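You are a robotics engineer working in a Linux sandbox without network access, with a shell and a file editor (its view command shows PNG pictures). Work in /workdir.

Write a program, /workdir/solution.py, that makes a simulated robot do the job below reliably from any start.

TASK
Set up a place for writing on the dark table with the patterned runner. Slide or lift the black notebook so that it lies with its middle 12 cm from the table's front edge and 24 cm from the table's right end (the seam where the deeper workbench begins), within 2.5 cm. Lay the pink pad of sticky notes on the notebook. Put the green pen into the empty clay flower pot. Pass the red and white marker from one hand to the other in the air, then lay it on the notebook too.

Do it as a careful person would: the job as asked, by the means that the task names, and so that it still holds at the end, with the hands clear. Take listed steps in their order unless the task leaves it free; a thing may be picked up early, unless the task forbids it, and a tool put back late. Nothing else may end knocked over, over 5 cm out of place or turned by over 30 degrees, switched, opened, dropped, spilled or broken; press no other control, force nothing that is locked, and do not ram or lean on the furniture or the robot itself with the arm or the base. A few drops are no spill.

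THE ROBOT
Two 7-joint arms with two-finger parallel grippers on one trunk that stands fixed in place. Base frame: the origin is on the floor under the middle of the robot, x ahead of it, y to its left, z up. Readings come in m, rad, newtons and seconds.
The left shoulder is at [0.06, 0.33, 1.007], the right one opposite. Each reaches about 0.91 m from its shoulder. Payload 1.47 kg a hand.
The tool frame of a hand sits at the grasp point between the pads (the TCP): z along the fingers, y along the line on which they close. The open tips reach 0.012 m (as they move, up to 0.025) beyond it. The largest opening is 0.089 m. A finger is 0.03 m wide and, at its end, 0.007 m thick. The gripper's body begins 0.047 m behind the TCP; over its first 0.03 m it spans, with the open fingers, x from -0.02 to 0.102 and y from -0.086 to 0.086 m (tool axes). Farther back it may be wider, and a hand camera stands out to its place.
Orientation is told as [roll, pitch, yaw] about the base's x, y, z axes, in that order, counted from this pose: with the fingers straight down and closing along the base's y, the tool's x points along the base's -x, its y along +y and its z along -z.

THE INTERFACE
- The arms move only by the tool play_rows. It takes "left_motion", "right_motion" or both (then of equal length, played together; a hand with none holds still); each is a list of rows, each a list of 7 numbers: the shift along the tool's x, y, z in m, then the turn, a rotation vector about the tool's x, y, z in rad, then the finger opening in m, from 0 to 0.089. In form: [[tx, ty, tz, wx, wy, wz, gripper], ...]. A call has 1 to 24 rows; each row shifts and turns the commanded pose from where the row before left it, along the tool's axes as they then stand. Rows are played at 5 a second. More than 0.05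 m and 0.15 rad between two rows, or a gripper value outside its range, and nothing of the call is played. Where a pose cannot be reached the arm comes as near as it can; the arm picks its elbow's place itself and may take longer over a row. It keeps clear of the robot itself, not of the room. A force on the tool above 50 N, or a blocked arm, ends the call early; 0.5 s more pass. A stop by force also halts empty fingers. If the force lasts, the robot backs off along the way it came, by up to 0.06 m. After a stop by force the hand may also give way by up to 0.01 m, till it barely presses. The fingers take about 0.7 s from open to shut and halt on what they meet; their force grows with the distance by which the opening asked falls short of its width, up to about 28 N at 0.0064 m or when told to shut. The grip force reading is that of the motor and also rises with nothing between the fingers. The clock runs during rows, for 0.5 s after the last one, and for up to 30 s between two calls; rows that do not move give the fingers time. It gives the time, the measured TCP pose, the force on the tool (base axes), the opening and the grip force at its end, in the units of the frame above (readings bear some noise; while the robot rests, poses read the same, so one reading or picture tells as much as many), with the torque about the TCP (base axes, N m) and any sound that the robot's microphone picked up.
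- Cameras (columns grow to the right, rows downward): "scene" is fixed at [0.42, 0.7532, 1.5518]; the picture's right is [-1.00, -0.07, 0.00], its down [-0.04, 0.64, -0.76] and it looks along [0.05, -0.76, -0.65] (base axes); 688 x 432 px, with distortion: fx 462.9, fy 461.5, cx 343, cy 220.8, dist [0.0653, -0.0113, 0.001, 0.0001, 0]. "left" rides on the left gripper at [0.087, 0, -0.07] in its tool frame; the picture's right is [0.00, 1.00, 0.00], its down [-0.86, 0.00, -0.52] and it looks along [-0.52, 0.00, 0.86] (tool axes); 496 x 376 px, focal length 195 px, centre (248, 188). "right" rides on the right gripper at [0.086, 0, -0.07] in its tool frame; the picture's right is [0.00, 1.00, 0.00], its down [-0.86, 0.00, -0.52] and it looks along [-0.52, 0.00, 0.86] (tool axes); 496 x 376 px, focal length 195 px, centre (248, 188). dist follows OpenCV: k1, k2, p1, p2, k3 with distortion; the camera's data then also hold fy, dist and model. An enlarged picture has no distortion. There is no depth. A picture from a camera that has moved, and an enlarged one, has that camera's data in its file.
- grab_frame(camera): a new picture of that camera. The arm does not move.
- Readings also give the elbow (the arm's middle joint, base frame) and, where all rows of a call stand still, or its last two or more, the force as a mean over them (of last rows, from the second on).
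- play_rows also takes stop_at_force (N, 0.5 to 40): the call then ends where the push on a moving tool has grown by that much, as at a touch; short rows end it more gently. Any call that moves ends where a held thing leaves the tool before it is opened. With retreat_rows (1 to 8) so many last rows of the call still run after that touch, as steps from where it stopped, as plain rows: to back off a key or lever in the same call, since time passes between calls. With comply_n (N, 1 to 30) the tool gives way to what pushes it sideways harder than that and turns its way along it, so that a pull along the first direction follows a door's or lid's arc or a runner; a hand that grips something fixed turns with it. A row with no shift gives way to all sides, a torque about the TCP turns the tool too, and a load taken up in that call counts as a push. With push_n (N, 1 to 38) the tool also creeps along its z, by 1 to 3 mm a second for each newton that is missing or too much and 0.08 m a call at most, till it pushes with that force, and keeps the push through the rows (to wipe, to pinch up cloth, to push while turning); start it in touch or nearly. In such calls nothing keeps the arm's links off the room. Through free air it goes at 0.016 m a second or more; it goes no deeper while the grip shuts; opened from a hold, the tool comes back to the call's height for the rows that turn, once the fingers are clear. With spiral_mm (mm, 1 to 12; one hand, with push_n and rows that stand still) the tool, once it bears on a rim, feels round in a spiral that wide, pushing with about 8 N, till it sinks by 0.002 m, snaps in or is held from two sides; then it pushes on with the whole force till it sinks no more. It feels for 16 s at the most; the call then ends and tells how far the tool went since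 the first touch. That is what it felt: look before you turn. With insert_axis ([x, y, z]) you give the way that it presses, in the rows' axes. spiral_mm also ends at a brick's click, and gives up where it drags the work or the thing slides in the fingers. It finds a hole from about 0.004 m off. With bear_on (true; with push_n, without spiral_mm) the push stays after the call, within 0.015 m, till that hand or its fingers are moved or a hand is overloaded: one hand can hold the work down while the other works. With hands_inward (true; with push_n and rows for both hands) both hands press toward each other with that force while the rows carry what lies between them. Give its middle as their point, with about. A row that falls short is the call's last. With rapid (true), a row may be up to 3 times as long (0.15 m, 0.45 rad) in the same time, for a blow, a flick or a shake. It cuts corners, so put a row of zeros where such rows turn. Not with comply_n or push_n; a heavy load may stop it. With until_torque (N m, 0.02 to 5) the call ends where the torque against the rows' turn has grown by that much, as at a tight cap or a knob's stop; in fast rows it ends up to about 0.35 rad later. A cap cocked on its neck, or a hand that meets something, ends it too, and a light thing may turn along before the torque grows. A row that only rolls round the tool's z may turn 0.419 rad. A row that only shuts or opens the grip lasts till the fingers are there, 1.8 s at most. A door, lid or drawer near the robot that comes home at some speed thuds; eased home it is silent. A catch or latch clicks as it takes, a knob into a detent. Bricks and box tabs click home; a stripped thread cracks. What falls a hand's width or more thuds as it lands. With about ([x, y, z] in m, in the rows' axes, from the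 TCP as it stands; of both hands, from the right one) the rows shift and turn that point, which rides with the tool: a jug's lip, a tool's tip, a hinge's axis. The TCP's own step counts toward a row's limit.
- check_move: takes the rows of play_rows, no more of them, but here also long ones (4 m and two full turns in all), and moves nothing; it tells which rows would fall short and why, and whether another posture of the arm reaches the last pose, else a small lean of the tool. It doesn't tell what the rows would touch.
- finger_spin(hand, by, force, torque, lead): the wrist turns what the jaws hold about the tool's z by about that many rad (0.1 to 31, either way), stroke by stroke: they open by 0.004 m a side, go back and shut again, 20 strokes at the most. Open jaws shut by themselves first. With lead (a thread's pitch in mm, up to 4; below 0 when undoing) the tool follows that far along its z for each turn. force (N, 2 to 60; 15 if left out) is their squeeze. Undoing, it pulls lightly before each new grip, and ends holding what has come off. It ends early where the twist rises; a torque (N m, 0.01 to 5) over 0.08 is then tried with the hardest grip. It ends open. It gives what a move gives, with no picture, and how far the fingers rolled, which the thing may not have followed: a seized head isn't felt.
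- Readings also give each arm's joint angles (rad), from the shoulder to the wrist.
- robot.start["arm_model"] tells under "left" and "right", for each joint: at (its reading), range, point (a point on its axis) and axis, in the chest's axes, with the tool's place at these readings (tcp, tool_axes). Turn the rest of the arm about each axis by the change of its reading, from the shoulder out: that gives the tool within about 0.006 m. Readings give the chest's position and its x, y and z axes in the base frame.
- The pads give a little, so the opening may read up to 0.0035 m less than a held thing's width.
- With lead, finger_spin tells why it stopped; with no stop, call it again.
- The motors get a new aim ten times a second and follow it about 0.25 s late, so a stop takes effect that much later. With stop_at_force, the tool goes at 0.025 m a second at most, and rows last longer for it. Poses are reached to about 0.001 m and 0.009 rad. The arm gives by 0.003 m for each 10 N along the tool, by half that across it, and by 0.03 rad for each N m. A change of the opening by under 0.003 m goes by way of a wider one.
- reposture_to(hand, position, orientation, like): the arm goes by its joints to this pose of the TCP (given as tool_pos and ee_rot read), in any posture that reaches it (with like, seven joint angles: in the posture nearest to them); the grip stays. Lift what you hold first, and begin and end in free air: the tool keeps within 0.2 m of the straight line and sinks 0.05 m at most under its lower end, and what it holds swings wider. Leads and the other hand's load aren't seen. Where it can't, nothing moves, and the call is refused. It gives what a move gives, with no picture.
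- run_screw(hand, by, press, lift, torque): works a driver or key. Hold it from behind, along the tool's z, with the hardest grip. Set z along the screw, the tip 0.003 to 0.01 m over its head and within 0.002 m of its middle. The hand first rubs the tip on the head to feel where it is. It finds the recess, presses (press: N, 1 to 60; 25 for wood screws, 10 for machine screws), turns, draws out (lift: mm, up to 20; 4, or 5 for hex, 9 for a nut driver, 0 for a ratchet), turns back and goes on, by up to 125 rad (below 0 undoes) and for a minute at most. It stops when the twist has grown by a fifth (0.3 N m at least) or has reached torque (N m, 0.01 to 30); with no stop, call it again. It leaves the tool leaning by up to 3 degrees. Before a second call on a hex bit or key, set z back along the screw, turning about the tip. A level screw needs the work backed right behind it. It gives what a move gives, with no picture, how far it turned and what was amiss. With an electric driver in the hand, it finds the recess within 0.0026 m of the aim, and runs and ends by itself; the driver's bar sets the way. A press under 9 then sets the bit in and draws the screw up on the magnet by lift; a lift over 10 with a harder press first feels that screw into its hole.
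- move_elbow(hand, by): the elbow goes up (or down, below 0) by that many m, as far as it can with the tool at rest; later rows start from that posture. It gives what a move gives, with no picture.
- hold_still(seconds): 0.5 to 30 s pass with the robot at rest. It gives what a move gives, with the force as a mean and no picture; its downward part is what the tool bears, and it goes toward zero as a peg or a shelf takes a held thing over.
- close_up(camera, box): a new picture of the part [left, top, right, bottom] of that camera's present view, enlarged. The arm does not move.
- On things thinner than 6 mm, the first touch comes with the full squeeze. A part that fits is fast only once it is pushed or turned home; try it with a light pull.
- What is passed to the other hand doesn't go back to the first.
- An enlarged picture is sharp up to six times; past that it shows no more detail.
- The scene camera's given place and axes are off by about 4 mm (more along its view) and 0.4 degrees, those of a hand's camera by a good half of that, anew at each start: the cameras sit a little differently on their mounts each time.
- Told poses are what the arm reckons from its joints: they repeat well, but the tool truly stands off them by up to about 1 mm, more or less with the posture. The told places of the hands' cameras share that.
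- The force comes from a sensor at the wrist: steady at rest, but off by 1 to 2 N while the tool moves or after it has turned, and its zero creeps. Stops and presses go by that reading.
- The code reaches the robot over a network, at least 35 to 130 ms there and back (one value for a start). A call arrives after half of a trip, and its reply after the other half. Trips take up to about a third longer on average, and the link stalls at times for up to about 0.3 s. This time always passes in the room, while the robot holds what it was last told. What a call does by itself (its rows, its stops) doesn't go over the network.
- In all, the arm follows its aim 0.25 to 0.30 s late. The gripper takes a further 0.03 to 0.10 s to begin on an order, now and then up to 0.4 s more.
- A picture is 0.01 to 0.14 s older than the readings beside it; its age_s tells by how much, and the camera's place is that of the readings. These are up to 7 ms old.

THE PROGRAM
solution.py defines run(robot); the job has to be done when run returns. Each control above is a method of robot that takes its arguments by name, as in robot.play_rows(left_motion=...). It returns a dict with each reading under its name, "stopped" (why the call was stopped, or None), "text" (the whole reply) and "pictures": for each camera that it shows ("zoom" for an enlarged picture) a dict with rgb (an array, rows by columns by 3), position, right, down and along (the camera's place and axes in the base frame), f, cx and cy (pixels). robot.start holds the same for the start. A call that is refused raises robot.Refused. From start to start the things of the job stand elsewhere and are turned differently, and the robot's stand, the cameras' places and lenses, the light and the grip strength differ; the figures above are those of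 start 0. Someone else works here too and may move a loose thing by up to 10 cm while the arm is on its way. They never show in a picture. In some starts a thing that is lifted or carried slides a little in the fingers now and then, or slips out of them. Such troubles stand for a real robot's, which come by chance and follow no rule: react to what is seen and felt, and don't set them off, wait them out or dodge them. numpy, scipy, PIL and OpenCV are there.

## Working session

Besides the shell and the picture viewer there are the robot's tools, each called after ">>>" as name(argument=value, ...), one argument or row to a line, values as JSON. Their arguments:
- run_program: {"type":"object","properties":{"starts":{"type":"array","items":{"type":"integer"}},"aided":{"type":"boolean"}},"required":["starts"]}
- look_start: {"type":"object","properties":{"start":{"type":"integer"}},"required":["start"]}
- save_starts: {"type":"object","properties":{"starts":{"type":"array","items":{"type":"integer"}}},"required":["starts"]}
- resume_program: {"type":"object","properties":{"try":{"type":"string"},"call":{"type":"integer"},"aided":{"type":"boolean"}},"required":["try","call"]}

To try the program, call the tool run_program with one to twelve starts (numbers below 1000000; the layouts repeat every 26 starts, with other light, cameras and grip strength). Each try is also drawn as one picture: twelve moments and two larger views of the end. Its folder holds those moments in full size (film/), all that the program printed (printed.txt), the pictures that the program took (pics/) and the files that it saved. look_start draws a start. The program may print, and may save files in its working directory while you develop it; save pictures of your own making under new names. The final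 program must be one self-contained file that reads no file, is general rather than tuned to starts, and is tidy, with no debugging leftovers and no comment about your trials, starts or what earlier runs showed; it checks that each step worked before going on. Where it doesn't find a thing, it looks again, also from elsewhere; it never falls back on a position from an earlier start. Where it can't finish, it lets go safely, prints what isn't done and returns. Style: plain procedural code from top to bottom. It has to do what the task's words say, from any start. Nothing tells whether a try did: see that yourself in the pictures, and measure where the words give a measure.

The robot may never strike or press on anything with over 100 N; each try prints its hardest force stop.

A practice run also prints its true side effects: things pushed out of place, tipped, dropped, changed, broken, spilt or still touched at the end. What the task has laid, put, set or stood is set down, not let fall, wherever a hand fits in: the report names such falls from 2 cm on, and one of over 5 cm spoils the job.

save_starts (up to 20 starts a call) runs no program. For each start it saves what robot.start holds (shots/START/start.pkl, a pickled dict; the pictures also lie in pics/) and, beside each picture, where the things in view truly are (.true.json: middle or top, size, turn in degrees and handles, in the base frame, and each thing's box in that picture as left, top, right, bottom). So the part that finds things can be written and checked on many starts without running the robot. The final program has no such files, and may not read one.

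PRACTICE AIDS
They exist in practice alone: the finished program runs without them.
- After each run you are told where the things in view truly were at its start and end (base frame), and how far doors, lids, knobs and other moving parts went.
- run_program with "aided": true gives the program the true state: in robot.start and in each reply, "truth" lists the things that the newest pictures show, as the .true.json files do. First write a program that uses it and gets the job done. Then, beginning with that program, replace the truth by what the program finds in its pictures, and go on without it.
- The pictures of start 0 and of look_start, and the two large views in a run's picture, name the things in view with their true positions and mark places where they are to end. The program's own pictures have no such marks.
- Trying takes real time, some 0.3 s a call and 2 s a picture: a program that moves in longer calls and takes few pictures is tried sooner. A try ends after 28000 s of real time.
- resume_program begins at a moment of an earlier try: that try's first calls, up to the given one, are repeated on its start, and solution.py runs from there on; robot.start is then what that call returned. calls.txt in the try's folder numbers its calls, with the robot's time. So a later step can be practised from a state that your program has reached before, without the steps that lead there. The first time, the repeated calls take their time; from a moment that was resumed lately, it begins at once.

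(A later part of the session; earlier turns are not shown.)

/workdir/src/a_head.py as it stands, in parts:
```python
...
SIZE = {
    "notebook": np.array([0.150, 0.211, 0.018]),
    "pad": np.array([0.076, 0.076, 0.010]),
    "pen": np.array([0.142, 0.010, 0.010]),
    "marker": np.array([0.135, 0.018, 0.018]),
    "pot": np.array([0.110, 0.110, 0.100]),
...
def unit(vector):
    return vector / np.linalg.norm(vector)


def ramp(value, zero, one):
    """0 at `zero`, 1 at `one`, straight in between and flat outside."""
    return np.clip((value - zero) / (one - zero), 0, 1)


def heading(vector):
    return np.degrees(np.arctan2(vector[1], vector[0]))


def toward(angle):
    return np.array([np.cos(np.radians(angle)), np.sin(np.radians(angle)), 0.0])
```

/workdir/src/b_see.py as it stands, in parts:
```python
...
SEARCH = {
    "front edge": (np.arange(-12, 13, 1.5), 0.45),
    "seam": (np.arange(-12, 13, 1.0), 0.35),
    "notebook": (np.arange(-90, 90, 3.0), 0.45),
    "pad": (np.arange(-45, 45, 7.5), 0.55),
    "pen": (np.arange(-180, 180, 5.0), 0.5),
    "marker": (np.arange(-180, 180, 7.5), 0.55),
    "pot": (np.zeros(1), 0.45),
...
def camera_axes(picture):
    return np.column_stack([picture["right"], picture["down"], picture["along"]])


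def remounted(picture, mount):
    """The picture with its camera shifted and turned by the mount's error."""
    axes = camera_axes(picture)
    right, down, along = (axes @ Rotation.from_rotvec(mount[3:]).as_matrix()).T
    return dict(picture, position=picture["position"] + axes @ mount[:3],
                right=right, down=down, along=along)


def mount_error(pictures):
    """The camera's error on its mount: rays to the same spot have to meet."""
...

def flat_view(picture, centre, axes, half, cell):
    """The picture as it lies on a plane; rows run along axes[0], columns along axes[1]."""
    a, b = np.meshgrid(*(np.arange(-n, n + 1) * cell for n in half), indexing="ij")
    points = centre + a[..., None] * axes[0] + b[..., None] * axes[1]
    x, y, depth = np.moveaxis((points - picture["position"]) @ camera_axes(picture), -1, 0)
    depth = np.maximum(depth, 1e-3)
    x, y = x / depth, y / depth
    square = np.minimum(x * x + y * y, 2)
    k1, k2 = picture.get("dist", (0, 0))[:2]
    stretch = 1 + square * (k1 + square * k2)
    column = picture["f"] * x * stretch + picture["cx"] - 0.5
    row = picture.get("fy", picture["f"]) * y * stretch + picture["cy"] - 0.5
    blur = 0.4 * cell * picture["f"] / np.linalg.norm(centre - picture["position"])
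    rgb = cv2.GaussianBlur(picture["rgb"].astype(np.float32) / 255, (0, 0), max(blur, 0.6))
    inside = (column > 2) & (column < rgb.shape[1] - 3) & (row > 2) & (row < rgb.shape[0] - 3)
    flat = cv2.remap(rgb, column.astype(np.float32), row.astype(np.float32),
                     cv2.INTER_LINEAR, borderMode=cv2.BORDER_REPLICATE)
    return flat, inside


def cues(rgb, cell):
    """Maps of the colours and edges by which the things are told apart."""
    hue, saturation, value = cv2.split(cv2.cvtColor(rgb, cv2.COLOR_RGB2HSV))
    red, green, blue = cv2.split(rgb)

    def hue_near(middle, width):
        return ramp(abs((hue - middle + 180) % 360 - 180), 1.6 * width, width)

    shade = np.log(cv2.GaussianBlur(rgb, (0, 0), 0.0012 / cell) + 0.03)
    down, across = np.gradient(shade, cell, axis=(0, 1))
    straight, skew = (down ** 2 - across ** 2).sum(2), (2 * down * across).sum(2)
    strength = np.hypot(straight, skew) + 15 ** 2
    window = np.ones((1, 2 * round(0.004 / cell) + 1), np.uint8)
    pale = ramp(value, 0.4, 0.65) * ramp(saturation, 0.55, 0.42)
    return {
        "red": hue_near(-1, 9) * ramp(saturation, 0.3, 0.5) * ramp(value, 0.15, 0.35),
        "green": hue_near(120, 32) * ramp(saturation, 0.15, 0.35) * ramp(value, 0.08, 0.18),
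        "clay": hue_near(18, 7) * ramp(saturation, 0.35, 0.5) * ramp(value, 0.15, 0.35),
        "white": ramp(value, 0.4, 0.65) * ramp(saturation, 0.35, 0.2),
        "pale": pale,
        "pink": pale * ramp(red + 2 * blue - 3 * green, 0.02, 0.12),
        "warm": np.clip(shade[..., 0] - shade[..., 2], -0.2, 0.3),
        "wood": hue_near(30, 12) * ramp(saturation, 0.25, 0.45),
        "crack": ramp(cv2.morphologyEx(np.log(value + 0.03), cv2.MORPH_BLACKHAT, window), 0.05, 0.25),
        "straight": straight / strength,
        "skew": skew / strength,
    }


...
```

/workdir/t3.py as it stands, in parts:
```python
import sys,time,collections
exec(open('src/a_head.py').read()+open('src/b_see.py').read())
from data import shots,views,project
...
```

View /workdir/pics/e1.png

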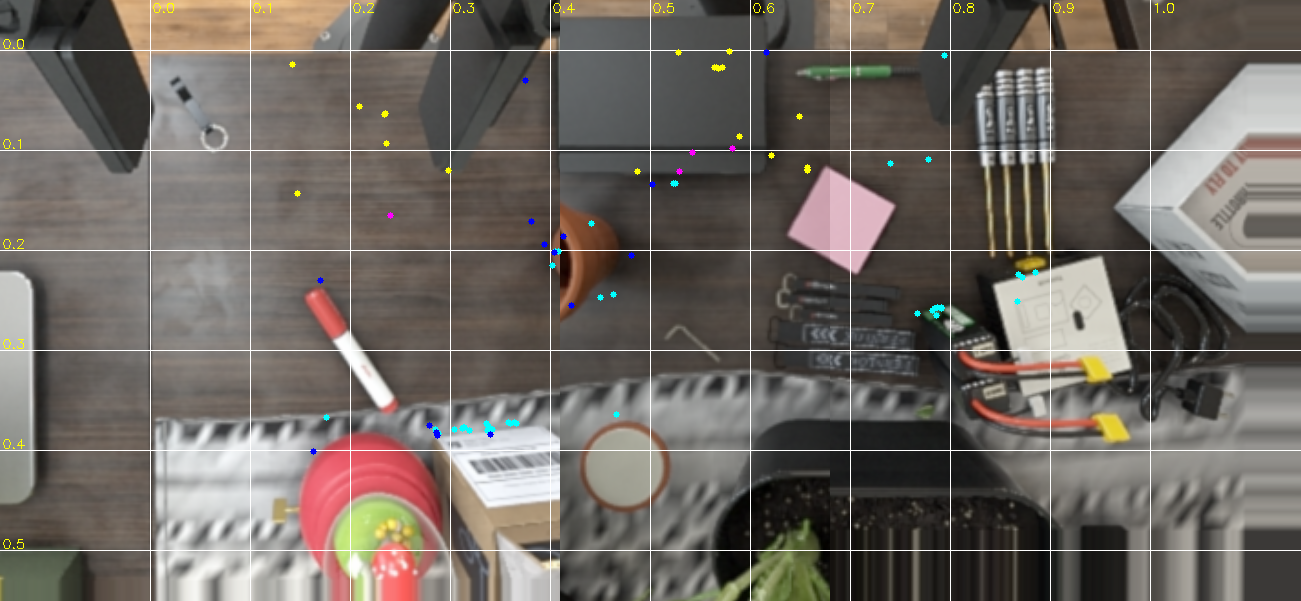

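```bash
cd /workdir; python3 - <<'E'
s=open('src/b_see.py').read()
a=s.index('def flat_view'); b=s.index('def cues')
s=s[:a]+'''def pixels_of(picture, points):
    """Column and row of each point, and whether it falls inside the picture."""
    x, y, depth = np.moveaxis((points - picture["position"]) @ camera_axes(picture), -1, 0)
    x, y = x / np.maximum(depth, 1e-3), y / np.maximum(depth, 1e-3)
    square = np.minimum(x * x + y * y, 2)
    k1, k2 = picture.get("dist", (0, 0))[:2]
    swell = 1 + square * (k1 + square * k2)
    column = picture["f"] * x * swell + picture["cx"] - 0.5
    row = picture.get("fy", picture["f"]) * y * swell + picture["cy"] - 0.5
    height, width = picture["rgb"].shape[:2]
    inside = (column > 2) & (column < width - 3) & (row > 2) & (row < height - 3)
    return column.astype(np.float32), row.astype(np.float32), inside


def flat_view(picture, centre, axes, half, cell):
    """The picture as it lies on a plane; rows run along axes[0], columns along axes[1]."""
    a, b = np.meshgrid(*(np.arange(-n, n + 1) * cell for n in half), indexing="ij")
    column, row, inside = pixels_of(picture, centre + a[..., None] * axes[0] + b[..., None] * axes[1])
    blur = 0.4 * cell * picture["f"] / np.linalg.norm(centre - picture["position"])
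    rgb = cv2.GaussianBlur(picture["rgb"].astype(np.float32) / 255, (0, 0), max(blur, 0.6))
    return cv2.remap(rgb, column, row, cv2.INTER_LINEAR, borderMode=cv2.BORDER_REPLICATE), inside


def cues(rgb, cell):
    """Maps of the colours and edges by which the things are told apart."""
    hue, saturation, value = cv2.split(cv2.cvtColor(rgb, cv2.COLOR_RGB2HSV))
    red, green, blue = cv2.split(rgb)

    def hue_near(middle, width):
        return ramp(abs((hue - middle + 180) % 360 - 180), 1.6 * width, width)

    def relief(kind, rows, columns):
        window = np.ones((2 * round(rows / cell) + 1, 2 * round(columns / cell) + 1), np.uint8)
        return cv2.morphologyEx(np.log(value + 0.03), kind, window)

    shade = np.log(cv2.GaussianBlur(rgb, (0, 0), 0.0012 / cell) + 0.03)
    down, across = np.gradient(shade, cell, axis=(0, 1))
    straight, skew = (down ** 2 - across ** 2).sum(2), (2 * down * across).sum(2)
    strength = np.hypot(straight, skew) + 15 ** 2
    pale = ramp(value, 0.35, 0.6) * ramp(saturation, 0.58, 0.45)
    return {
        "red": hue_near(-1, 9) * ramp(saturation, 0.3, 0.5) * ramp(value, 0.12, 0.3),
        "green": hue_near(120, 32) * ramp(saturation, 0.15, 0.35) * ramp(value, 0.06, 0.15),
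        "clay": hue_near(18, 7) * ramp(saturation, 0.33, 0.48) * ramp(value, 0.15, 0.35),
        "white": ramp(value, 0.35, 0.6) * ramp(saturation, 0.3, 0.16),
        "glint": ramp(relief(cv2.MORPH_TOPHAT, 0.008, 0.008), 0.15, 0.6) * ramp(saturation, 0.55, 0.4),
        "pale": pale,
        "pink": pale * ramp(red + 2 * blue - 3 * green, 0.02, 0.12),
        "warm": np.clip(shade[..., 0] - shade[..., 2], -0.2, 0.3),
        "wood": hue_near(30, 12) * ramp(saturation, 0.25, 0.45),
        "crack": ramp(relief(cv2.MORPH_BLACKHAT, 0, 0.004), 0.05, 0.25),
        "busy": ramp(np.sqrt(strength), 60, 160),
        "straight": straight / strength,
        "skew": skew / strength,
    }


def pattern(name, half, cell, angle):
    """The features of a thing turned by `angle`, each a list of (cue, weight, area)."""
    a, b = np.meshgrid(*(np.arange(-half, half + 1, dtype=np.float32) * cell,) * 2, indexing="ij")
    cos, sin, _ = map(float, toward(angle))
    u, v = a * cos + b * sin, b * cos - a * sin

    def between(value, low, high):
        return ramp(np.minimum(value - low, high - value), -cell / 2, cell / 2)

    def line(value):
        return between(value, -0.001, 0.001)

    def rod(cue, start, end, radius, weight=1.0):
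        length = between(u, start, end)
        return [(cue, weight, length * ramp(abs(v), 1.3 * radius, 0.3 * radius)),
                (cue, -0.8 * weight, length * ramp(abs(v), radius, 2.5 * radius) * (abs(v) < 3 * radius))]

    if name == "front edge":
        length = abs(v) < 0.15
        return [[("edge", 1, length * line(u))],
                [("wood", 1, length * between(u, -0.02, 0)), ("wood", -1, length * between(u, 0, 0.03))]]
    if name == "seam":
        length = abs(u) < 0.14
        return [[("crack", 1, length * line(v)), ("crack", -1, length * between(abs(v), 0.005, 0.012))]]
    if name == "notebook":
        wide, long = SIZE[name][:2] / 2
        out = np.maximum(abs(u) - wide, abs(v) - long)
        return ([[("edge", 1, line(u - side * wide) * (abs(v) < long))] for side in (-1, 1)]
                + [[("edge", -1, line(v - side * long) * (abs(u) < wide))] for side in (-1, 1)]
                + [[("warm", 4, between(out, 0.004, 0.02)), ("warm", -4, between(out, -0.018, -0.002)),
                    ("seen", 0.5, out < 0), ("busy", -0.5, between(out, -0.016, -0.006))]])
    if name == "pad":
        out = np.maximum(abs(u), abs(v)) - SIZE[name][0] / 2
        return [[("pink", 1, out < 0), ("pink", -0.7, between(out, 0.008, 0.016))],
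                [("pale", 1, ramp(out, 0.003, -0.008) * (out > -0.014)),
                 ("pale", -0.8, ramp(out, -0.002, 0.01) * (out < 0.014))]]
    if name == "pen":
        beyond = between(abs(u + 0.021), 0.043, 0.065) * (abs(v) < 0.005)
        return [rod("green", -0.062, 0.02, 0.005, 0.75) + rod("glint", 0.054, 0.066, 0.003, 0.3)
                + [("green", -0.5, beyond), ("glint", -0.3, between(u, 0.026, 0.048) * (abs(v) < 0.004))]]
    if name == "marker":
        return [rod("red", 0.02, 0.0675, 0.009, 0.8) + rod("red", -0.0675, -0.06, 0.009, 0.2),
                rod("white", -0.06, 0.02, 0.009)]
    out = np.hypot(u, v) - SIZE["pot"][0] / 2
    return [[("clay", 1, between(out, -0.007, 0)), ("clay", -0.8, between(out, 0.001, 0.008))]]


def best_match(picture, name, centre, span, axes, angles, cell):
    """Slide and turn a thing's pattern over a plane: (score, middle, angle).

    The score is the geometric mean over its features, so that each has to show.
    """
    size = np.hypot(*SIZE[name][:2]) / 2 + 0.025 if name in SIZE else 0.155
    half = round(size / cell)
    slack = np.round(np.array(span) / cell).astype(int)
    rgb, inside = flat_view(picture, centre, axes, slack + half, cell)
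    maps = {cue: (values * inside).astype(np.float32) for cue, values in dict(cues(rgb, cell), seen=1).items()}
    best = (-np.inf, centre, 0.0)
    for angle in angles:
        straight, skew, _ = map(float, toward(2 * angle))
        maps["edge"] = straight * maps["straight"] + skew * maps["skew"]
        features = pattern(name, half, cell, angle)
        scores = 1.0
        for feature in features:
            kernels = {}
            for cue, weight, area in feature:
                kernels[cue] = kernels.get(cue, 0) + weight * area / area.sum()
            fit = sum(cv2.matchTemplate(maps[cue], kernel.astype(np.float32), cv2.TM_CCORR)
                      for cue, kernel in kernels.items())
            scores = scores * np.clip(fit, 0.01, 1.1) ** (1 / len(features))
        if scores.max() > best[0]:
            shift = (np.unravel_index(scores.argmax(), scores.shape) - slack) * cell
            best = (float(scores.max()), centre + shift @ np.array(axes), float(angle))
    return best


def locate(picture, name, centre, span, axes=(X, Y), share=1.0):
    """Find a thing on a plane within `span` of `centre`, or return None.

    `share` is the part of it that may be expected to show.
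    """
    angles, least = SEARCH[name]
    _, middle, angle = best_match(picture, name, centre, span, axes, angles, 0.002 if name == "seam" else 0.003)
    nearby = angle + np.linspace(-0.8, 0.8, 11) * (angles[1] - angles[0]) if len(angles) > 1 else angles
    score, middle, angle = best_match(picture, name, middle, (0.007, 0.007), axes, nearby, 0.0008)
    if score < least * share:
        return None
    return {"name": name, "middle": middle, "along": toward(angle)[:2] @ np.array(axes), "score": score}


'''
open('src/b_see.py','w').write(s)
E
python3 t3.py v "front edge" notebook pen marker | grep -v -e R4 ; python3 t3.py s notebook pad pen marker pot
```

```text
front edge 0.25
   R1 0.73/0.0/0 0.66/0.0/-0 0.81/4.8/-1 0.67/2.2/-0 0.82/3.2/-1 0.45/2.0/0
   R2 0.35/3.0/-0 0.25/-0.8/0 0.71/4.8/-1 0.25/3.0/-0 0.70/3.2/-0 (0.28)
   R3 0.81/1.4/-0 0.70/2.4/-2 0.77/4.0/-1 0.73/3.0/-0 0.78/2.6/-1 0.49/5.0/-1
   L1 0.76/3.8/-1 0.65/3.0/0 0.70/4.0/0 0.72/3.0/0 0.72/3.2/-0 0.55/1.2/0
   L2 0.74/3.0/-0 0.59/2.2/0 0.68/1.0/1 0.71/2.2/0 0.72/0.2/1 0.76/0.4/0
   L3 0.58/3.0/-0 0.39/2.2/-0 0.48/2.6/-0 0.44/1.6/-0 0.54/1.8/-0 0.57/0.4/-0
   L4 0.24/19.0/-8 0.32/14.4/-5 0.25/17.0/-7 (0.07) 0.47/4.8/-0 0.63/0.4/0
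   L5 0.63/3.0/-1 0.50/2.2/0 0.57/3.2/0 0.58/3.0/-0 0.59/3.2/0 0.64/-0.2/-1
   L6 0.54/3.8/-1 0.50/3.0/0 0.70/3.2/0 0.58/3.0/-0 0.72/2.4/0 0.48/2.0/0
notebook 1.27
   R1 (0.45) (0.39) (0.40) (0.40) (0.35) (0.38)
   R2 (0.38) (0.34) (0.31) (0.36) (0.30) (0.33)
   R3 (0.42) (0.34) (0.37) (0.39) (0.37) (0.37)
   L1 0.79/1.2/-0 0.77/1.7/0 0.77/0.6/-0 0.75/1.3/-1 0.80/1.2/-0 0.84/1.7/-1
   L2 0.80/1.6/-0 0.76/1.3/0 0.82/0.6/-0 0.77/1.3/-0 0.82/1.0/-0 0.60/1.0/0
   L3 0.78/1.2/0 0.78/0.7/0 0.77/0.6/0 0.73/0.8/0 0.75/1.2/0 0.81/1.8/0
   L4 (0.34) (0.38) (0.34) (0.40) (0.43) (0.28)
   L5 (0.42) (0.31) (0.43) (0.39) (0.42) (0.38)
   L6 0.64/2.0/-0 0.63/1.7/0 0.75/0.6/0 0.58/2.4/-0 0.78/0.3/-0 0.67/1.8/-1
pen 0.32
   R1 (0.27) (0.27) (0.27) (0.26) (0.26) (0.27)
   R2 (0.27) (0.27) (0.28) (0.28) (0.28) (0.27)
   R3 (0.27) (0.28) (0.27) (0.29) (0.27) (0.27)
   L1 0.83/3.2/-2 0.82/3.5/-2 0.95/2.8/0 0.92/1.3/-1 0.88/3.6/-1 0.92/4.0/-0
   L2 0.83/2.6/-2 0.82/3.5/-2 0.97/2.8/-0 0.96/1.3/-1 0.65/4.1/-2 0.92/3.2/1
   L3 0.47/6.0/-5 0.73/5.1/-3 0.97/3.2/-0 0.96/2.0/-1 !0.64/41.0/174 0.97/3.2/-0
   L4 0.83/3.7/-2 0.68/6.0/-3 1.00/3.4/-0 0.98/2.0/-1 0.95/1.5/-1 0.92/3.2/-0
   L5 0.79/2.8/-1 0.78/3.9/-2 0.94/3.4/0 0.97/2.0/-1 0.86/1.7/-1 0.96/3.2/-0
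   L6 0.83/3.4/-2 0.80/3.9/-2 0.98/2.4/0 0.96/1.3/-1 0.87/2.3/-1 0.63/3.0/-1
marker 0.22
   R1 0.93/1.4/0 0.88/1.8/-0 0.91/2.0/-0 0.92/2.0/-1 (0.42) 0.92/5.7/-0
   R2 0.93/0.3/0 0.92/2.7/-0 0.90/0.9/-0 0.92/2.8/0 0.86/1.7/-0 0.92/6.2/-0
   R3 0.93/0.3/0 0.80/1.1/-2 0.83/2.2/-3 0.92/1.1/-1 0.84/0.8/-0 0.92/6.8/-0
   L1 (0.14) (0.13) (0.25) (0.25) (0.37) (0.28)
   L2 (0.37) (0.46) (0.39) (0.51) (0.41) (0.28)
   L3 0.48/1.0/-7 0.61/3.1/6 (0.45) 0.83/4.8/0 (0.40) 0.86/5.0/-0
   L4 (0.20) (0.24) (0.32) (0.16) (0.38) (0.32)
   L5 (0.35) (0.17) (0.39) (0.37) (0.18) (0.11)
   L6 (0.41) (0.45) (0.34) 0.51/5.6/0 (0.36) (0.50)
notebook 1.02
   ne 0.64/11.4/-0 0.81/10.1/-0 0.79/5.1/0 0.79/5.3/0 !0.69/15.7/0 0.84/6.3/-1 0.79/7.1/0 !0.65/14.9/0 0.79/5.4/0 0.73/8.2/0 0.83/6.3/-1 0.79/9.3/0 0.62/4.3/-1 0.83/11.0/0 0.74/9.2/-0 0.82/6.8/0 0.59/3.0/-1 0.75/5.8/-0 0.81/6.7/0 0.73/4.8/-0 0.78/8.2/0 0.79/5.5/-0 !0.88/19.2/0 0.67/8.2/1 0.72/5.7/0 0.36/3.7/-0
pad 0.09
   ne !0.97/14.8/-1 !0.97/12.6/-1 0.94/11.6/-0 0.97/1.7/1 0.94/11.4/1 0.97/1.2/0 0.98/8.4/0 0.97/4.6/0 0.80/9.2/0 !0.89/13.8/3 0.97/9.6/-0 0.95/9.4/-0 0.96/0.8/-1 0.97/7.2/0 0.76/10.5/0 0.97/7.5/1 0.97/5.0/-0 0.89/4.5/0 0.97/5.2/0 0.97/3.8/0 0.97/6.5/-0 0.97/6.8/0 0.85/10.9/0 0.96/7.8/1 !0.76/13.3/0 0.93/4.4/0
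pen 0.23
   ne 0.97/8.0/-1 !0.87/12.4/1 0.98/8.9/0 0.88/3.0/-2 !0.90/15.1/-1 0.92/4.0/-1 0.86/7.9/-0 0.82/6.6/-0 0.72/4.5/-1 0.82/11.9/1 0.90/7.9/0 0.65/10.0/-4 0.92/5.0/-2 0.80/9.2/-1 !0.94/12.7/-1 0.98/5.7/-0 0.94/4.2/-1 0.88/2.0/1 0.93/2.5/-0 0.73/1.6/1 0.98/5.4/-1 0.95/3.7/-0 !0.89/13.2/-1 0.68/7.1/-2 0.90/8.7/-0 0.91/6.1/-1
marker 0.17
   ne (0.49) 0.85/11.8/-1 !0.62/13.9/-2 0.93/0.4/0 0.91/8.7/-0 0.89/5.8/-0 0.77/8.6/-0 0.83/8.2/-3 0.92/1.2/-1 0.91/7.7/0 0.85/10.4/-1 0.94/4.9/0 0.73/3.2/-3 0.70/8.1/-4 0.89/8.4/-1 0.61/7.4/4 0.86/7.9/-1 0.64/4.4/3 0.85/3.0/0 0.87/8.3/-0 0.88/4.7/0 !0.62/185.0/174 0.47/9.8/3 0.93/6.1/-1 0.92/8.3/-0 0.94/6.1/-0
pot 0.05
   ne !0.64/14.3/0 0.78/11.8/0 0.69/7.3/0 0.70/0.6/0 !0.72/13.9/0 0.79/1.6/0 0.73/1.6/0 0.75/11.1/0 0.62/2.2/0 0.65/8.2/0 0.73/7.8/0 0.66/7.2/0 0.77/3.0/0 0.76/9.0/0 0.59/9.9/0 0.80/3.2/0 0.74/5.2/0 0.71/2.0/0 0.73/2.4/0 0.79/2.2/0 0.86/5.0/0 0.73/6.1/0 !0.73/15.8/0 0.65/6.8/0 0.64/9.5/0 0.62/3.0/0
```

```bash
cd /workdir; python3 - <<'E'
s=open('src/b_see.py').read()
s=s.replace('''        return [rod("red", 0.02, 0.0675, 0.009, 0.8) + rod("red", -0.0675, -0.06, 0.009, 0.2),
''','''        beyond = between(abs(u), 0.074, 0.088) * (abs(v) < 0.015)
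        return [rod("red", 0.02, 0.0675, 0.009, 0.75) + rod("red", -0.0675, -0.06, 0.009, 0.25)
                + [("red", -0.5, beyond)],
''')
s=s.replace('1.5), 0.45)','1.5), 0.4)').replace('3.0), 0.45)','3.0), 0.5)').replace('(np.arange(-180, 180, 7.5), 0.55)','(np.arange(-180, 180, 7.5), 0.6)')
open('src/b_see.py','w').write(s)
E
cat > src/c_plan.py <<'E'
# ------------------------------------------------------ poses and free room
#
# A pose is [x, y, z, yaw, roll, pitch]: from fingers down, the hand pitches
# about its closing line, rolls about its heading and yaws. Its camera is on
# the side opposite the heading. The functions here take one pose or many.

SHOULDER = {"left": np.array([0.06, 0.33, 1.007]), "right": np.array([0.06, -0.33, 1.007])}
OTHER = {"left": "right", "right": "left"}
UPPER_ARM, FOREARM, WRIST_BACK, WRIST_SIDE = 0.2977, 0.3512, 0.247, 0.076
FINGERS_DOWN = np.diag([-1.0, 1.0, -1.0])
WIDE = 0.089
CAMERA = np.array([0.087, 0.0, -0.07])
CAMERA_AXES = np.array([[0.0, -0.856, -0.517], [1.0, 0.0, 0.0], [0.0, -0.517, 0.856]])

# The hands keep out of the crowded parts of the table, the runner and the far
# left: where each begins, from the table's front right corner, and its height.
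CROWDED = [(0.365, -1.0, 0.18), (0.33, 0.45, 0.35), (0.245, 0.755, 0.115), (0.2, 0.82, 0.07), (0.0, 0.96, 0.2)]


def tool_axes(poses):
    return Rotation.from_euler("ZXY", poses[..., 3:], degrees=True).as_matrix() @ FINGERS_DOWN


def unwound(hand, poses):
    """The poses with their yaw counted so that the wrist never passes its stop."""
    poses = np.array(poses, float)
    outward = heading((poses[..., :3] - SHOULDER[hand]).T)
    poses[..., 3] = outward + (poses[..., 3] - outward) % 360
    return poses


def in_reach(hand, poses, spare=1.0):
    """Whether the elbow stays bent and the wrist off its stop and its straight position."""
    axes = tool_axes(poses)
    fingers = axes[..., 2]
    flange = poses[..., :3] - WRIST_BACK * fingers - SHOULDER[hand]
    forearm = flange
    for _ in range(4):
        side = forearm - fingers * np.sum(forearm * fingers, -1, keepdims=True)
        bend = np.linalg.norm(side, axis=-1)
        wrist = flange - WRIST_SIDE * side / bend[..., None]
        span = np.linalg.norm(wrist, axis=-1)
        dip = np.arccos(np.clip((FOREARM ** 2 + span ** 2 - UPPER_ARM ** 2) / (2 * FOREARM * span), -1, 1))
        slope = np.arcsin(wrist[..., 2] / span) - dip - 0.22
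        outward = np.arctan2(wrist[..., 1], wrist[..., 0])
        forearm = np.stack([np.cos(slope) * np.cos(outward), np.cos(slope) * np.sin(outward), np.sin(slope)], -1)
    twist = np.degrees(np.arctan2(np.sum(side * axes[..., 1], -1), np.sum(side * axes[..., 0], -1)))
    return ((span < UPPER_ARM + FOREARM - 0.003 - 0.006 * spare) & (span > 0.22)
            & (bend > 0.25 + 0.15 * spare) & (abs(twist) < 168 - 8 * spare))


def tip_length(opening):
    """How far the fingertips stand beyond the grasp point; they swing on an arc."""
    return np.sqrt(0.055 ** 2 - (opening / 2 - 0.009) ** 2) - 0.030


def hand_balls(opening):
    """The hand's shape as balls (x, y, z, radius) in its tool frame."""
    tip, half = tip_length(opening), opening / 2
    balls = [(0.093, 0, -0.08, 0.021), (0.06, 0, -0.105, 0.01), (-0.04, 0, -0.095, 0.022),
             (-0.04, 0, -0.115, 0.022), (0.003, 0, -0.07, 0.026), (0, 0, -0.15, 0.045),
             (0, 0, -0.2, 0.05), (0, 0, -0.25, 0.06)]
    for side in (-1, 1):
        balls += [(0, side * (half + 0.018), tip - 0.055, 0.015), (0, side * (half + 0.032), -0.07, 0.012),
                  (0.003, side * 0.03, -0.07, 0.026), (0, side * 0.02, -0.11, 0.035)]
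        for x in (-0.009, 0.009):
            balls += [(x, side * (half + 0.003), tip - 0.004, 0.004), (x, side * (half + 0.007), tip - 0.017, 0.007),
                      (x, side * (half + 0.007), tip - 0.035, 0.008)]
    return np.array(balls)


def placed(poses, points):
    """Points of the tool frame in the base frame."""
    return poses[..., None, :3] + points @ np.swapaxes(tool_axes(poses), -1, -2)


def outline(thing):
    """Nine points spread over a thing."""
    length, width, _ = SIZE[thing["name"]] * (0.38 if thing["name"] == "pot" else 0.5)
    across = thing.get("across", np.cross(UP, thing["along"]))
    return np.array([thing["middle"] + a * length * thing["along"] + b * width * across
                     for a in (-1, 0, 1) for b in (-1, 0, 1)])


def outside(thing, points):
    """How far points lie outside a thing's footprint (below 0: inside)."""
    offset = points - thing["middle"]
    if thing["name"] == "pot":
        return np.linalg.norm(offset[..., :2], axis=-1) - SIZE["pot"][0] / 2
    length, width, _ = SIZE[thing["name"]] / 2
    return np.maximum(abs(offset @ thing["along"]) - length, abs(offset @ np.cross(UP, thing["along"])) - width)


def clearance(w, hand, poses, opening, ignore=()):
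    """The least gap between the hand, with what it holds, and all but the table top."""
    balls = hand_balls(opening)
    load = w["held"][hand]
    if load and load["name"] not in ignore:
        balls = np.r_[balls, np.c_[outline(load), np.full(9, 0.004)]]
    points = placed(poses, balls[:, :3])
    back, left, height = np.moveaxis((points - w["corner"]) @ w["table axes"], -1, 0)
    gaps = [np.maximum(np.maximum(x - back, y - left), height - z) for x, y, z in CROWDED]
    for name, thing in w["things"].items():
        if name in ignore:
            continue
        beside = outside(thing, points)
        if name != "pot":
            gaps.append(np.maximum(beside, points[..., 2] - thing["foot"] - SIZE[name][2]))
            continue
        above = height - SIZE[name][2]
        gaps.append(np.hypot(beside + 0.003 - 0.15 * np.minimum(above, 0), np.maximum(above, 0)) - 0.004)
        if w["pen in pot"]:
            gaps.append(np.maximum(beside - 0.015, above - 0.05))
    if "hand" not in ignore:
        others = hand_balls(w["opening"][OTHER[hand]])
        for middle, radius in zip(placed(pose_of(w, OTHER[hand]), others[:, :3]), others[:, 3]):
            gaps.append(np.linalg.norm(points - middle, axis=-1) - radius - 0.015)
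    return (np.min(gaps, axis=0) - balls[:, 3]).min(-1)


def ranked(w, hand, poses, costs, opening, ignore=()):
    """Numbers of the poses that are in reach and clear, the cheapest and roomiest first."""
    poses = unwound(hand, poses)
    numbers = np.flatnonzero(in_reach(hand, poses))
    if len(numbers) == 0:
        return numbers
    gaps = clearance(w, hand, poses[numbers], opening, ignore)
    turns = abs(poses[numbers, 3] - pose_of(w, hand)[3])
    order = np.argsort(np.array(costs)[numbers] + 4 * ramp(gaps, 0.025, 0) ** 2 + turns / 360)
    return numbers[order][gaps[order] > -0.001]


def easiest(w, hand, poses, costs, opening, ignore=()):
    order = ranked(w, hand, poses, costs, opening, ignore)
    if len(order) == 0:
        raise RuntimeError(f"the {hand} hand has no clear pose in reach")
    return unwound(hand, poses[order[0]])


def pose_with(point, at, yaw, roll=0.0, pitch=0.0):
    """The pose so turned that has the tool-frame `point` at the place `at`."""
    pose = np.array([0.0, 0.0, 0.0, yaw, roll, pitch])
    pose[:3] = at - tool_axes(pose) @ point
    return pose


def shifted(pose, shift):
    return pose + np.r_[shift, 0, 0, 0]


def lowest_tip(pose, opening):
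    """Height of the lowest corner of the fingertips."""
    tip = tip_length(opening)
    corners = [(a * x, b * (opening / 2 + y), tip - z) for a in (-1, 1) for b in (-1, 1)
               for x, y, z in ((0.013, 0.006, 0), (0.015, 0.006, 0.004), (0.01, 0.014, 0.01))]
    return placed(pose, np.array(corners))[:, 2].min()


def drawn_in(hand, pose):
    """The pose, moved toward the shoulder as far as needed to be in reach."""
    inward = unit((SHOULDER[hand] - pose[:3]) * [1, 1, 0])
    poses = np.array([shifted(pose, pull * inward) for pull in np.arange(0, 0.2, 0.01)])
    return poses[np.argmax(in_reach(hand, poses))]


def steps_through(poses, stride, turn):
    """Poses at most `stride` and `turn` apart on the lines through the given ones."""
    steps = []
    for start, end in zip(poses, poses[1:]):
        count = max(np.linalg.norm((end - start)[:3]) / stride, abs((end - start)[3:]).sum() / turn)
        steps += list(np.linspace(start, end, int(np.ceil(count)) + 1)[1:])
    return np.array(steps or poses[-1:])


E
cat > src/d_move.py <<'E'
# ------------------------------------------------------------------ moving

PARKED = {"left": [0.36, 0.42, 1.2, 90, 0, 0], "right": [0.36, -0.42, 1.2, 270, 0, 0]}


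def pose_of(w, hand):
    turn = Rotation.from_euler("xyz", w["reading"][hand + "_ee_rot"])
    return unwound(hand, np.r_[w["reading"][hand + "_tool_pos"], turn.as_euler("ZXY", degrees=True)])


def rows_for(start, steps, opening):
    poses = np.vstack([start, steps])
    axes = tool_axes(poses)
    shifts = np.einsum("nji,nj->ni", axes[:-1], np.diff(poses[:, :3], axis=0))
    turns = Rotation.from_matrix(np.swapaxes(axes[:-1], 1, 2) @ axes[1:]).as_rotvec()
    return np.c_[shifts, turns, np.full(len(steps), opening)].tolist()


def check_hold(w, hand):
    """Raise if the fingers are not as far apart as what they should hold is wide."""
    load = w["held"][hand]
    if load and not -0.006 < w["reading"][hand + "_grip_width"] - SIZE[load["name"]][1] < 0.007:
        w["held"][hand] = None
        raise RuntimeError(f"the {load['name']} is not in the {hand} hand")


def glide(w, hand, poses, stride=0.035, **options):
    """Move on straight lines through the poses. True if a touch that was asked for ended it."""
    start = pose_of(w, hand)
    steps = steps_through([start] + list(poses), stride, 8)
    rows = rows_for(start, steps, w["opening"][hand])
    for first in range(0, len(rows), 24):
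        w["reading"] = w["robot"].play_rows(**{hand + "_motion": rows[first:first + 24]}, **options)
        check_hold(w, hand)
        stop = w["reading"]["stopped"]
        if stop and "held thing left" in stop:
            w["reading"] = w["robot"].hold_still(seconds=0.5)
            check_hold(w, hand)
            passed = np.linalg.norm((steps - pose_of(w, hand)) * [1, 1, 1, 0.002, 0.002, 0.002], axis=1).argmin()
            return glide(w, hand, steps[passed:], stride + 0.001, **options)
        if stop and "stop_at_force" in options:
            return True
        if stop:
            raise RuntimeError(stop)
    miss = pose_of(w, hand) - steps[-1]
    if np.linalg.norm(miss[:3]) > 0.012 or abs(miss[3:]).max() > 4:
        raise RuntimeError(f"the {hand} hand did not get where it was sent")
    return False


def feel(w, hand, pose, force=4):
    """Move slowly to the pose and stop at a touch. True if there was one."""
    return glide(w, hand, [pose], 0.004, stop_at_force=force)


def set_fingers(w, hand, opening, rows=1):
    """Open or shut the fingers; more rows do it more slowly."""
    openings = np.linspace(min(w["reading"][hand + "_grip_width"], WIDE), opening, rows + 1)[1:]
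    w["opening"][hand] = opening
    w["reading"] = w["robot"].play_rows(**{hand + "_motion": [[0.0] * 6 + [max(float(g), 0.0)] for g in openings]})


def travel(w, hand, goal, ignore=()):
    """Go to a pose by the lowest of several ways that is clear and in reach."""
    start, goal = pose_of(w, hand), unwound(hand, goal)
    opening = max(w["opening"][hand], w["reading"][hand + "_grip_width"])
    ends = clearance(w, hand, np.array([start, goal]), opening, ignore)
    ways = [[goal]]
    for rise, pull in itertools.product((0, 0.04, 0.08, 0.13, 0.19), (0, 0.06, 0.14)):
        height = max(start[2], goal[2]) + rise
        first, last = (drawn_in(hand, shifted(pose, (height - pose[2]) * UP)) for pose in (start, goal))
        ways.append([first, shifted(first, -pull * X), shifted(last, -pull * X), last, goal])
    choices = []
    for number, way in enumerate(ways):
        steps = steps_through([start] + way, 0.01, 5)
        if in_reach(hand, steps, 0)[3:].all():
            from_ends = np.linalg.norm(steps[:, None, :3] - [start[:3], goal[:3]], axis=2)
            wanted = np.minimum((ends + 0.1 * from_ends).min(1) - 0.004, 0.015)
            choices.append((max((wanted - clearance(w, hand, steps, opening, ignore)).max(), 0), number))
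    for lack, number in sorted(choices)[:8]:
        steps = steps_through([start] + ways[number], 0.1, 30)
        rows = rows_for(start, steps[:24], w["opening"][hand])
        if lack < 0.012 and "fall short" not in w["robot"].check_move(**{hand + "_motion": rows})["text"]:
            glide(w, hand, ways[number], 0.025 if w["held"][hand] else 0.04)
            return
    raise RuntimeError(f"the {hand} hand finds no clear way")


def swing(w, hand, pose):
    """Go through free air, by the joints, to a pose with the elbow up."""
    pose = unwound(hand, pose)
    outward = np.radians(heading(pose[:3] - SHOULDER[hand]))
    sign = 1 if hand == "right" else -1
    like = [sign * outward, 0.0, 0.0, 1.5, 0.0, 1.5, sign * (outward + np.pi - np.radians(pose[3]))]
    turn = Rotation.from_euler("ZXY", pose[3:], degrees=True).as_euler("xyz")
    w["reading"] = w["robot"].reposture_to(hand=hand, position=pose[:3].tolist(), orientation=turn.tolist(),
                                           like=[float(angle) for angle in like])


def park(w, hand):
    """Take the empty hand out of the way, in front of the table."""
    pose = pose_of(w, hand)
    goal = np.array(PARKED[hand], float)
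    if np.linalg.norm(pose[:3] - goal[:3]) < 0.02:
        return
    goal[3] = np.clip(pose[3], 70, 290)
    travel(w, hand, goal)
    if abs(w["reading"][hand + "_joint angles"][2]) > 0.6:
        swing(w, hand, goal)


E
cat > src/e_look.py <<'E'
# ----------------------------------------------------------------- looking

# From these poses each hand sees its half of the table from several sides.
STATIONS = {
    "right": [[0.54, -0.2, 1.17, 330, 0, 10], [0.55, -0.27, 1.2, 270, 0, 30],
              [0.46, -0.3, 1.17, 180, 0, 25], [0.56, -0.15, 1.17, 110, 0, 10]],
    "left": [[0.54, 0.2, 1.17, 30, 0, 10], [0.55, 0.22, 1.2, 90, 0, 30],
             [0.46, 0.2, 1.17, 180, 0, 25], [0.56, 0.12, 1.17, 250, 0, 10]],
}
# How high above its foot each thing's pattern lies.
LEVEL = {"notebook": 0.017, "pad": 0.008, "pen": 0.005, "marker": 0.009, "pot": 0.099}


def snap(w, camera):
    picture = w["robot"].grab_frame(camera=camera)["pictures"][camera]
    return remounted(picture, w["mount"][camera])


def hidden(eye, points, poses, openings):
    """Which points the hands at these poses hide from the eye."""
    rays = points - eye
    lengths = np.linalg.norm(rays, axis=1)
    covered = np.zeros(len(points), bool)
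    for pose, opening in zip(poses, openings):
        balls = hand_balls(opening)
        middles = placed(pose, balls[:, :3]) - eye
        ahead = middles @ (rays.T / lengths)
        beside = np.sum(middles ** 2, 1)[:, None] - ahead ** 2
        covered |= ((ahead > 0.03) & (ahead < lengths) & (beside < balls[:, 3:] ** 2)).any(0)
    return covered


def spot(w, picture, name, near=None):
    """Look for a thing on the table or the notebook, near a place or all over, and note it."""
    centre = w["corner"] + w["table axes"] @ [0.2, 0.4, 0] if near is None else near
    span = (0.22, 0.52) if near is None else (0.04, 0.04)
    notebook = w["things"].get("notebook") if name in ("pad", "pen", "marker") else None
    feet = [w["corner"][2]]
    if notebook and (near is None or outside(notebook, near) < 0.04):
        feet.append(w["corner"][2] + SIZE["notebook"][2])
    poses = [pose_of(w, hand) for hand in SHOULDER]
    openings = [w["reading"][hand + "_grip_width"] for hand in SHOULDER]
    found = []
    for foot in feet:
        thing = locate(picture, name, np.r_[centre[:2], foot + LEVEL[name]], span)
        if not thing or (len(feet) > 1 and (outside(notebook, thing["middle"]) < 0) != (foot == feet[1])):
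            continue
        points = outline(thing)
        if (pixels_of(picture, points)[2] & ~hidden(picture["position"], points, poses, openings)).sum() >= 8:
            found.append(dict(thing, foot=foot))
    if found:
        w["things"][name] = max(found, key=lambda thing: thing["score"])
    return bool(found)


def nearer_hand(point):
    return "left" if point[1] > 0 else "right"


def view_pose(w, hand, points, eyes, ignore=()):
    """A pose from which the hand's camera, at one of the `eyes`, sees all the points."""
    poses, costs = [], []
    for (number, eye), yaw, roll, pitch in itertools.product(enumerate(eyes), range(0, 360, 20),
                                                             (-20, 0, 20), (-20, 0, 20)):
        pose = pose_with(CAMERA, eye, yaw, roll, pitch)
        x, y, depth = ((points - eye) @ tool_axes(pose) @ CAMERA_AXES).T
        if (abs(x) < 1.05 * depth).all() and (-0.8 * depth < y).all() and (y < 0.1 * depth).all():
            poses.append(pose)
            costs.append(0.3 * number + (abs(roll) + abs(pitch)) / 100)
    return easiest(w, hand, poses, costs, WIDE, ignore)


def look_down(w, hand, thing):
    """A picture of a thing's place from above."""
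    park(w, OTHER[hand])
    inward = unit((SHOULDER[hand] - thing["middle"]) * [1, 1, 0])
    above = np.r_[thing["middle"][:2], w["corner"][2] + 0.3]
    eyes = [above + pull * inward for pull in (0, 0.05, 0.1, 0.16)]
    w["opening"][hand] = WIDE
    travel(w, hand, view_pose(w, hand, outline(thing), eyes))
    return snap(w, hand)


def find(w, name, hand=None):
    """Measure a thing from above. If it is not where it was, search the table for it."""
    for source in ["memory", "scene"] + [(side, pose) for side in STATIONS for pose in STATIONS[side]]:
        if source == "scene":
            for side in SHOULDER:
                park(w, side)
            seen = spot(w, snap(w, "scene"), name)
        elif source != "memory":
            park(w, OTHER[source[0]])
            travel(w, *source)
            seen = spot(w, snap(w, source[0]), name)
        else:
            seen = name in w["things"]
        for _ in range(2):
            if seen:
                thing = w["things"][name]
                picture = look_down(w, hand or nearer_hand(thing["middle"]), thing)
                if spot(w, picture, name, thing["middle"]):
                    return w["things"][name]
                del w["things"][name]
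                seen = spot(w, picture, name)
    raise RuntimeError(f"the {name} is nowhere to be seen")


def table_corner(pictures):
    """The table's front right corner and axes, from its front edge and the seam."""
    on_edge = []
    for picture, aside in itertools.product(pictures, (-0.12, 0.12)):
        edge = locate(picture, "front edge", np.array([0.45, picture["position"][1] + aside, TABLE_HEIGHT]), (0.16, 0))
        if edge:
            on_edge.append(edge["middle"])
    if len(on_edge) < 3:
        return None
    x, y, _ = np.array(on_edge).T
    pairs = [[i, j] for i, j in itertools.combinations(range(len(x)), 2) if abs(y[i] - y[j]) > 0.2]
    if not pairs:
        return None
    agreeing = max((abs(np.polyval(np.polyfit(y[pair], x[pair], 1), y) - x) < 0.005 for pair in pairs), key=np.sum)
    slope, offset = np.polyfit(y[agreeing], x[agreeing], 1)
    left = unit(np.array([slope, 1, 0]))
    back = np.cross(left, UP)
    start = np.array([offset, 0, TABLE_HEIGHT])
    seams = [locate(picture, "seam", start + 0.17 * back - 0.4 * left, (0, 0.2))
             for picture in pictures if picture["position"][1] < 0]
    ends = np.array([(seam["middle"] - start) @ left for seam in seams if seam])
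    agreeing = max((ends[abs(ends - end) < 0.006] for end in ends), key=len, default=[])
    if len(agreeing) < 2:
        return None
    return start + np.mean(agreeing) * left, np.column_stack([back, left, UP])


def survey(w):
    """Look over the table, true up the hand cameras, and find the table's corner and the things."""
    pictures = []
    for nudge in ([0, 0, 0], [-0.05, -0.07, -0.02], [0.02, -0.14, -0.04]):
        for hand, stations in STATIONS.items():
            park(w, OTHER[hand])
            w["mount"][hand] = np.zeros(6)
            views = []
            for station in stations:
                travel(w, hand, shifted(station, nudge))
                views.append(snap(w, hand))
            w["mount"][hand] = mount_error(views)
            pictures += [remounted(view, w["mount"][hand]) for view in views]
        table = table_corner(pictures)
        if table:
            break
    else:
        raise RuntimeError("the table's front edge and right end were not found")
    w["corner"], w["table axes"] = table
    park(w, "left")
    for name in SIZE:
        spot(w, w["robot"].start["pictures"]["scene"], name)
        guess = w["things"].pop(name, {}).get("middle")
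        if guess is not None:
            pictures.sort(key=lambda picture: np.linalg.norm(picture["position"] - guess))
        if not any(spot(w, picture, name, near) for near in (guess, None) for picture in pictures):
            find(w, name)


E
cat > src/f_job.py <<'E'
# ----------------------------------------------------------- taking things

# Where along a thing it may be gripped, and how wide the fingers stand before.
GRIPS = {"pad": ([0.0], WIDE), "pen": ([-0.042, 0.04], 0.034), "marker": ([-0.04, 0.04], 0.04)}


def grip_pose(thing, offset, yaw, roll, pitch):
    """The pose for gripping a lying thing, with the fingertips just over what it lies on."""
    name = thing["name"]
    _, width, height = SIZE[name]
    point = np.r_[(thing["middle"] + offset * thing["along"])[:2], thing["foot"] + height / 2]
    pose = pose_with(tip_length(width) * UP, point, yaw, roll, pitch)
    room = min(lowest_tip(pose, width), lowest_tip(pose, GRIPS[name][1])) - thing["foot"]
    fingers = tool_axes(pose)[:, 2]
    return shifted(pose, fingers * (room - (0.002 if name == "pad" else 0.001)) / -fingers[2])


def choose_grip(w, hand, thing, picture):
    """The best (offset, turn, roll, pitch): upright, roomy, and with bare table under the fingers."""
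    offsets, opening = GRIPS[thing["name"]]
    rgb, _ = flat_view(picture, np.r_[thing["middle"][:2], thing["foot"]], (X, Y), (130, 130), 0.001)
    busy = cues(rgb, 0.001)["busy"]
    landing = np.array([(x, side * (opening / 2 + y), tip_length(opening)) for side in (-1, 1)
                        for x in np.linspace(-0.018, 0.018, 13) for y in (0.002, 0.005, 0.008, 0.011)])
    turns = range(0, 360, 90 if thing["name"] == "pad" else 180)
    rolls = {"pad": [0], "pen": range(-8, 9, 4), "marker": range(-18, 19, 3)}[thing["name"]]
    grips = list(itertools.product(offsets, turns, rolls, range(-35, 36, 7)))
    poses, costs = [], []
    for offset, turn, roll, pitch in grips:
        poses.append(grip_pose(thing, offset, heading(thing["along"]) + turn, roll, pitch))
        rows, columns = np.round((placed(poses[-1], landing) - thing["middle"])[:, :2].T / 0.001).astype(int) + 130
        costs.append((roll / 9) ** 2 + (pitch / 20) ** 2 + 4 * busy[rows, columns].mean() + 0.3 * (offset > 0))
    order = ranked(w, hand, poses, costs, opening, (thing["name"],) + under(w, thing))
    if len(order) == 0:
        raise RuntimeError(f"the {hand} hand cannot get at the {thing['name']}")
    return grips[order[0]]


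def under(w, thing):
    """The names of what a thing lies on, the table aside."""
    return ("notebook",) if thing["foot"] > w["corner"][2] + 0.005 else ()


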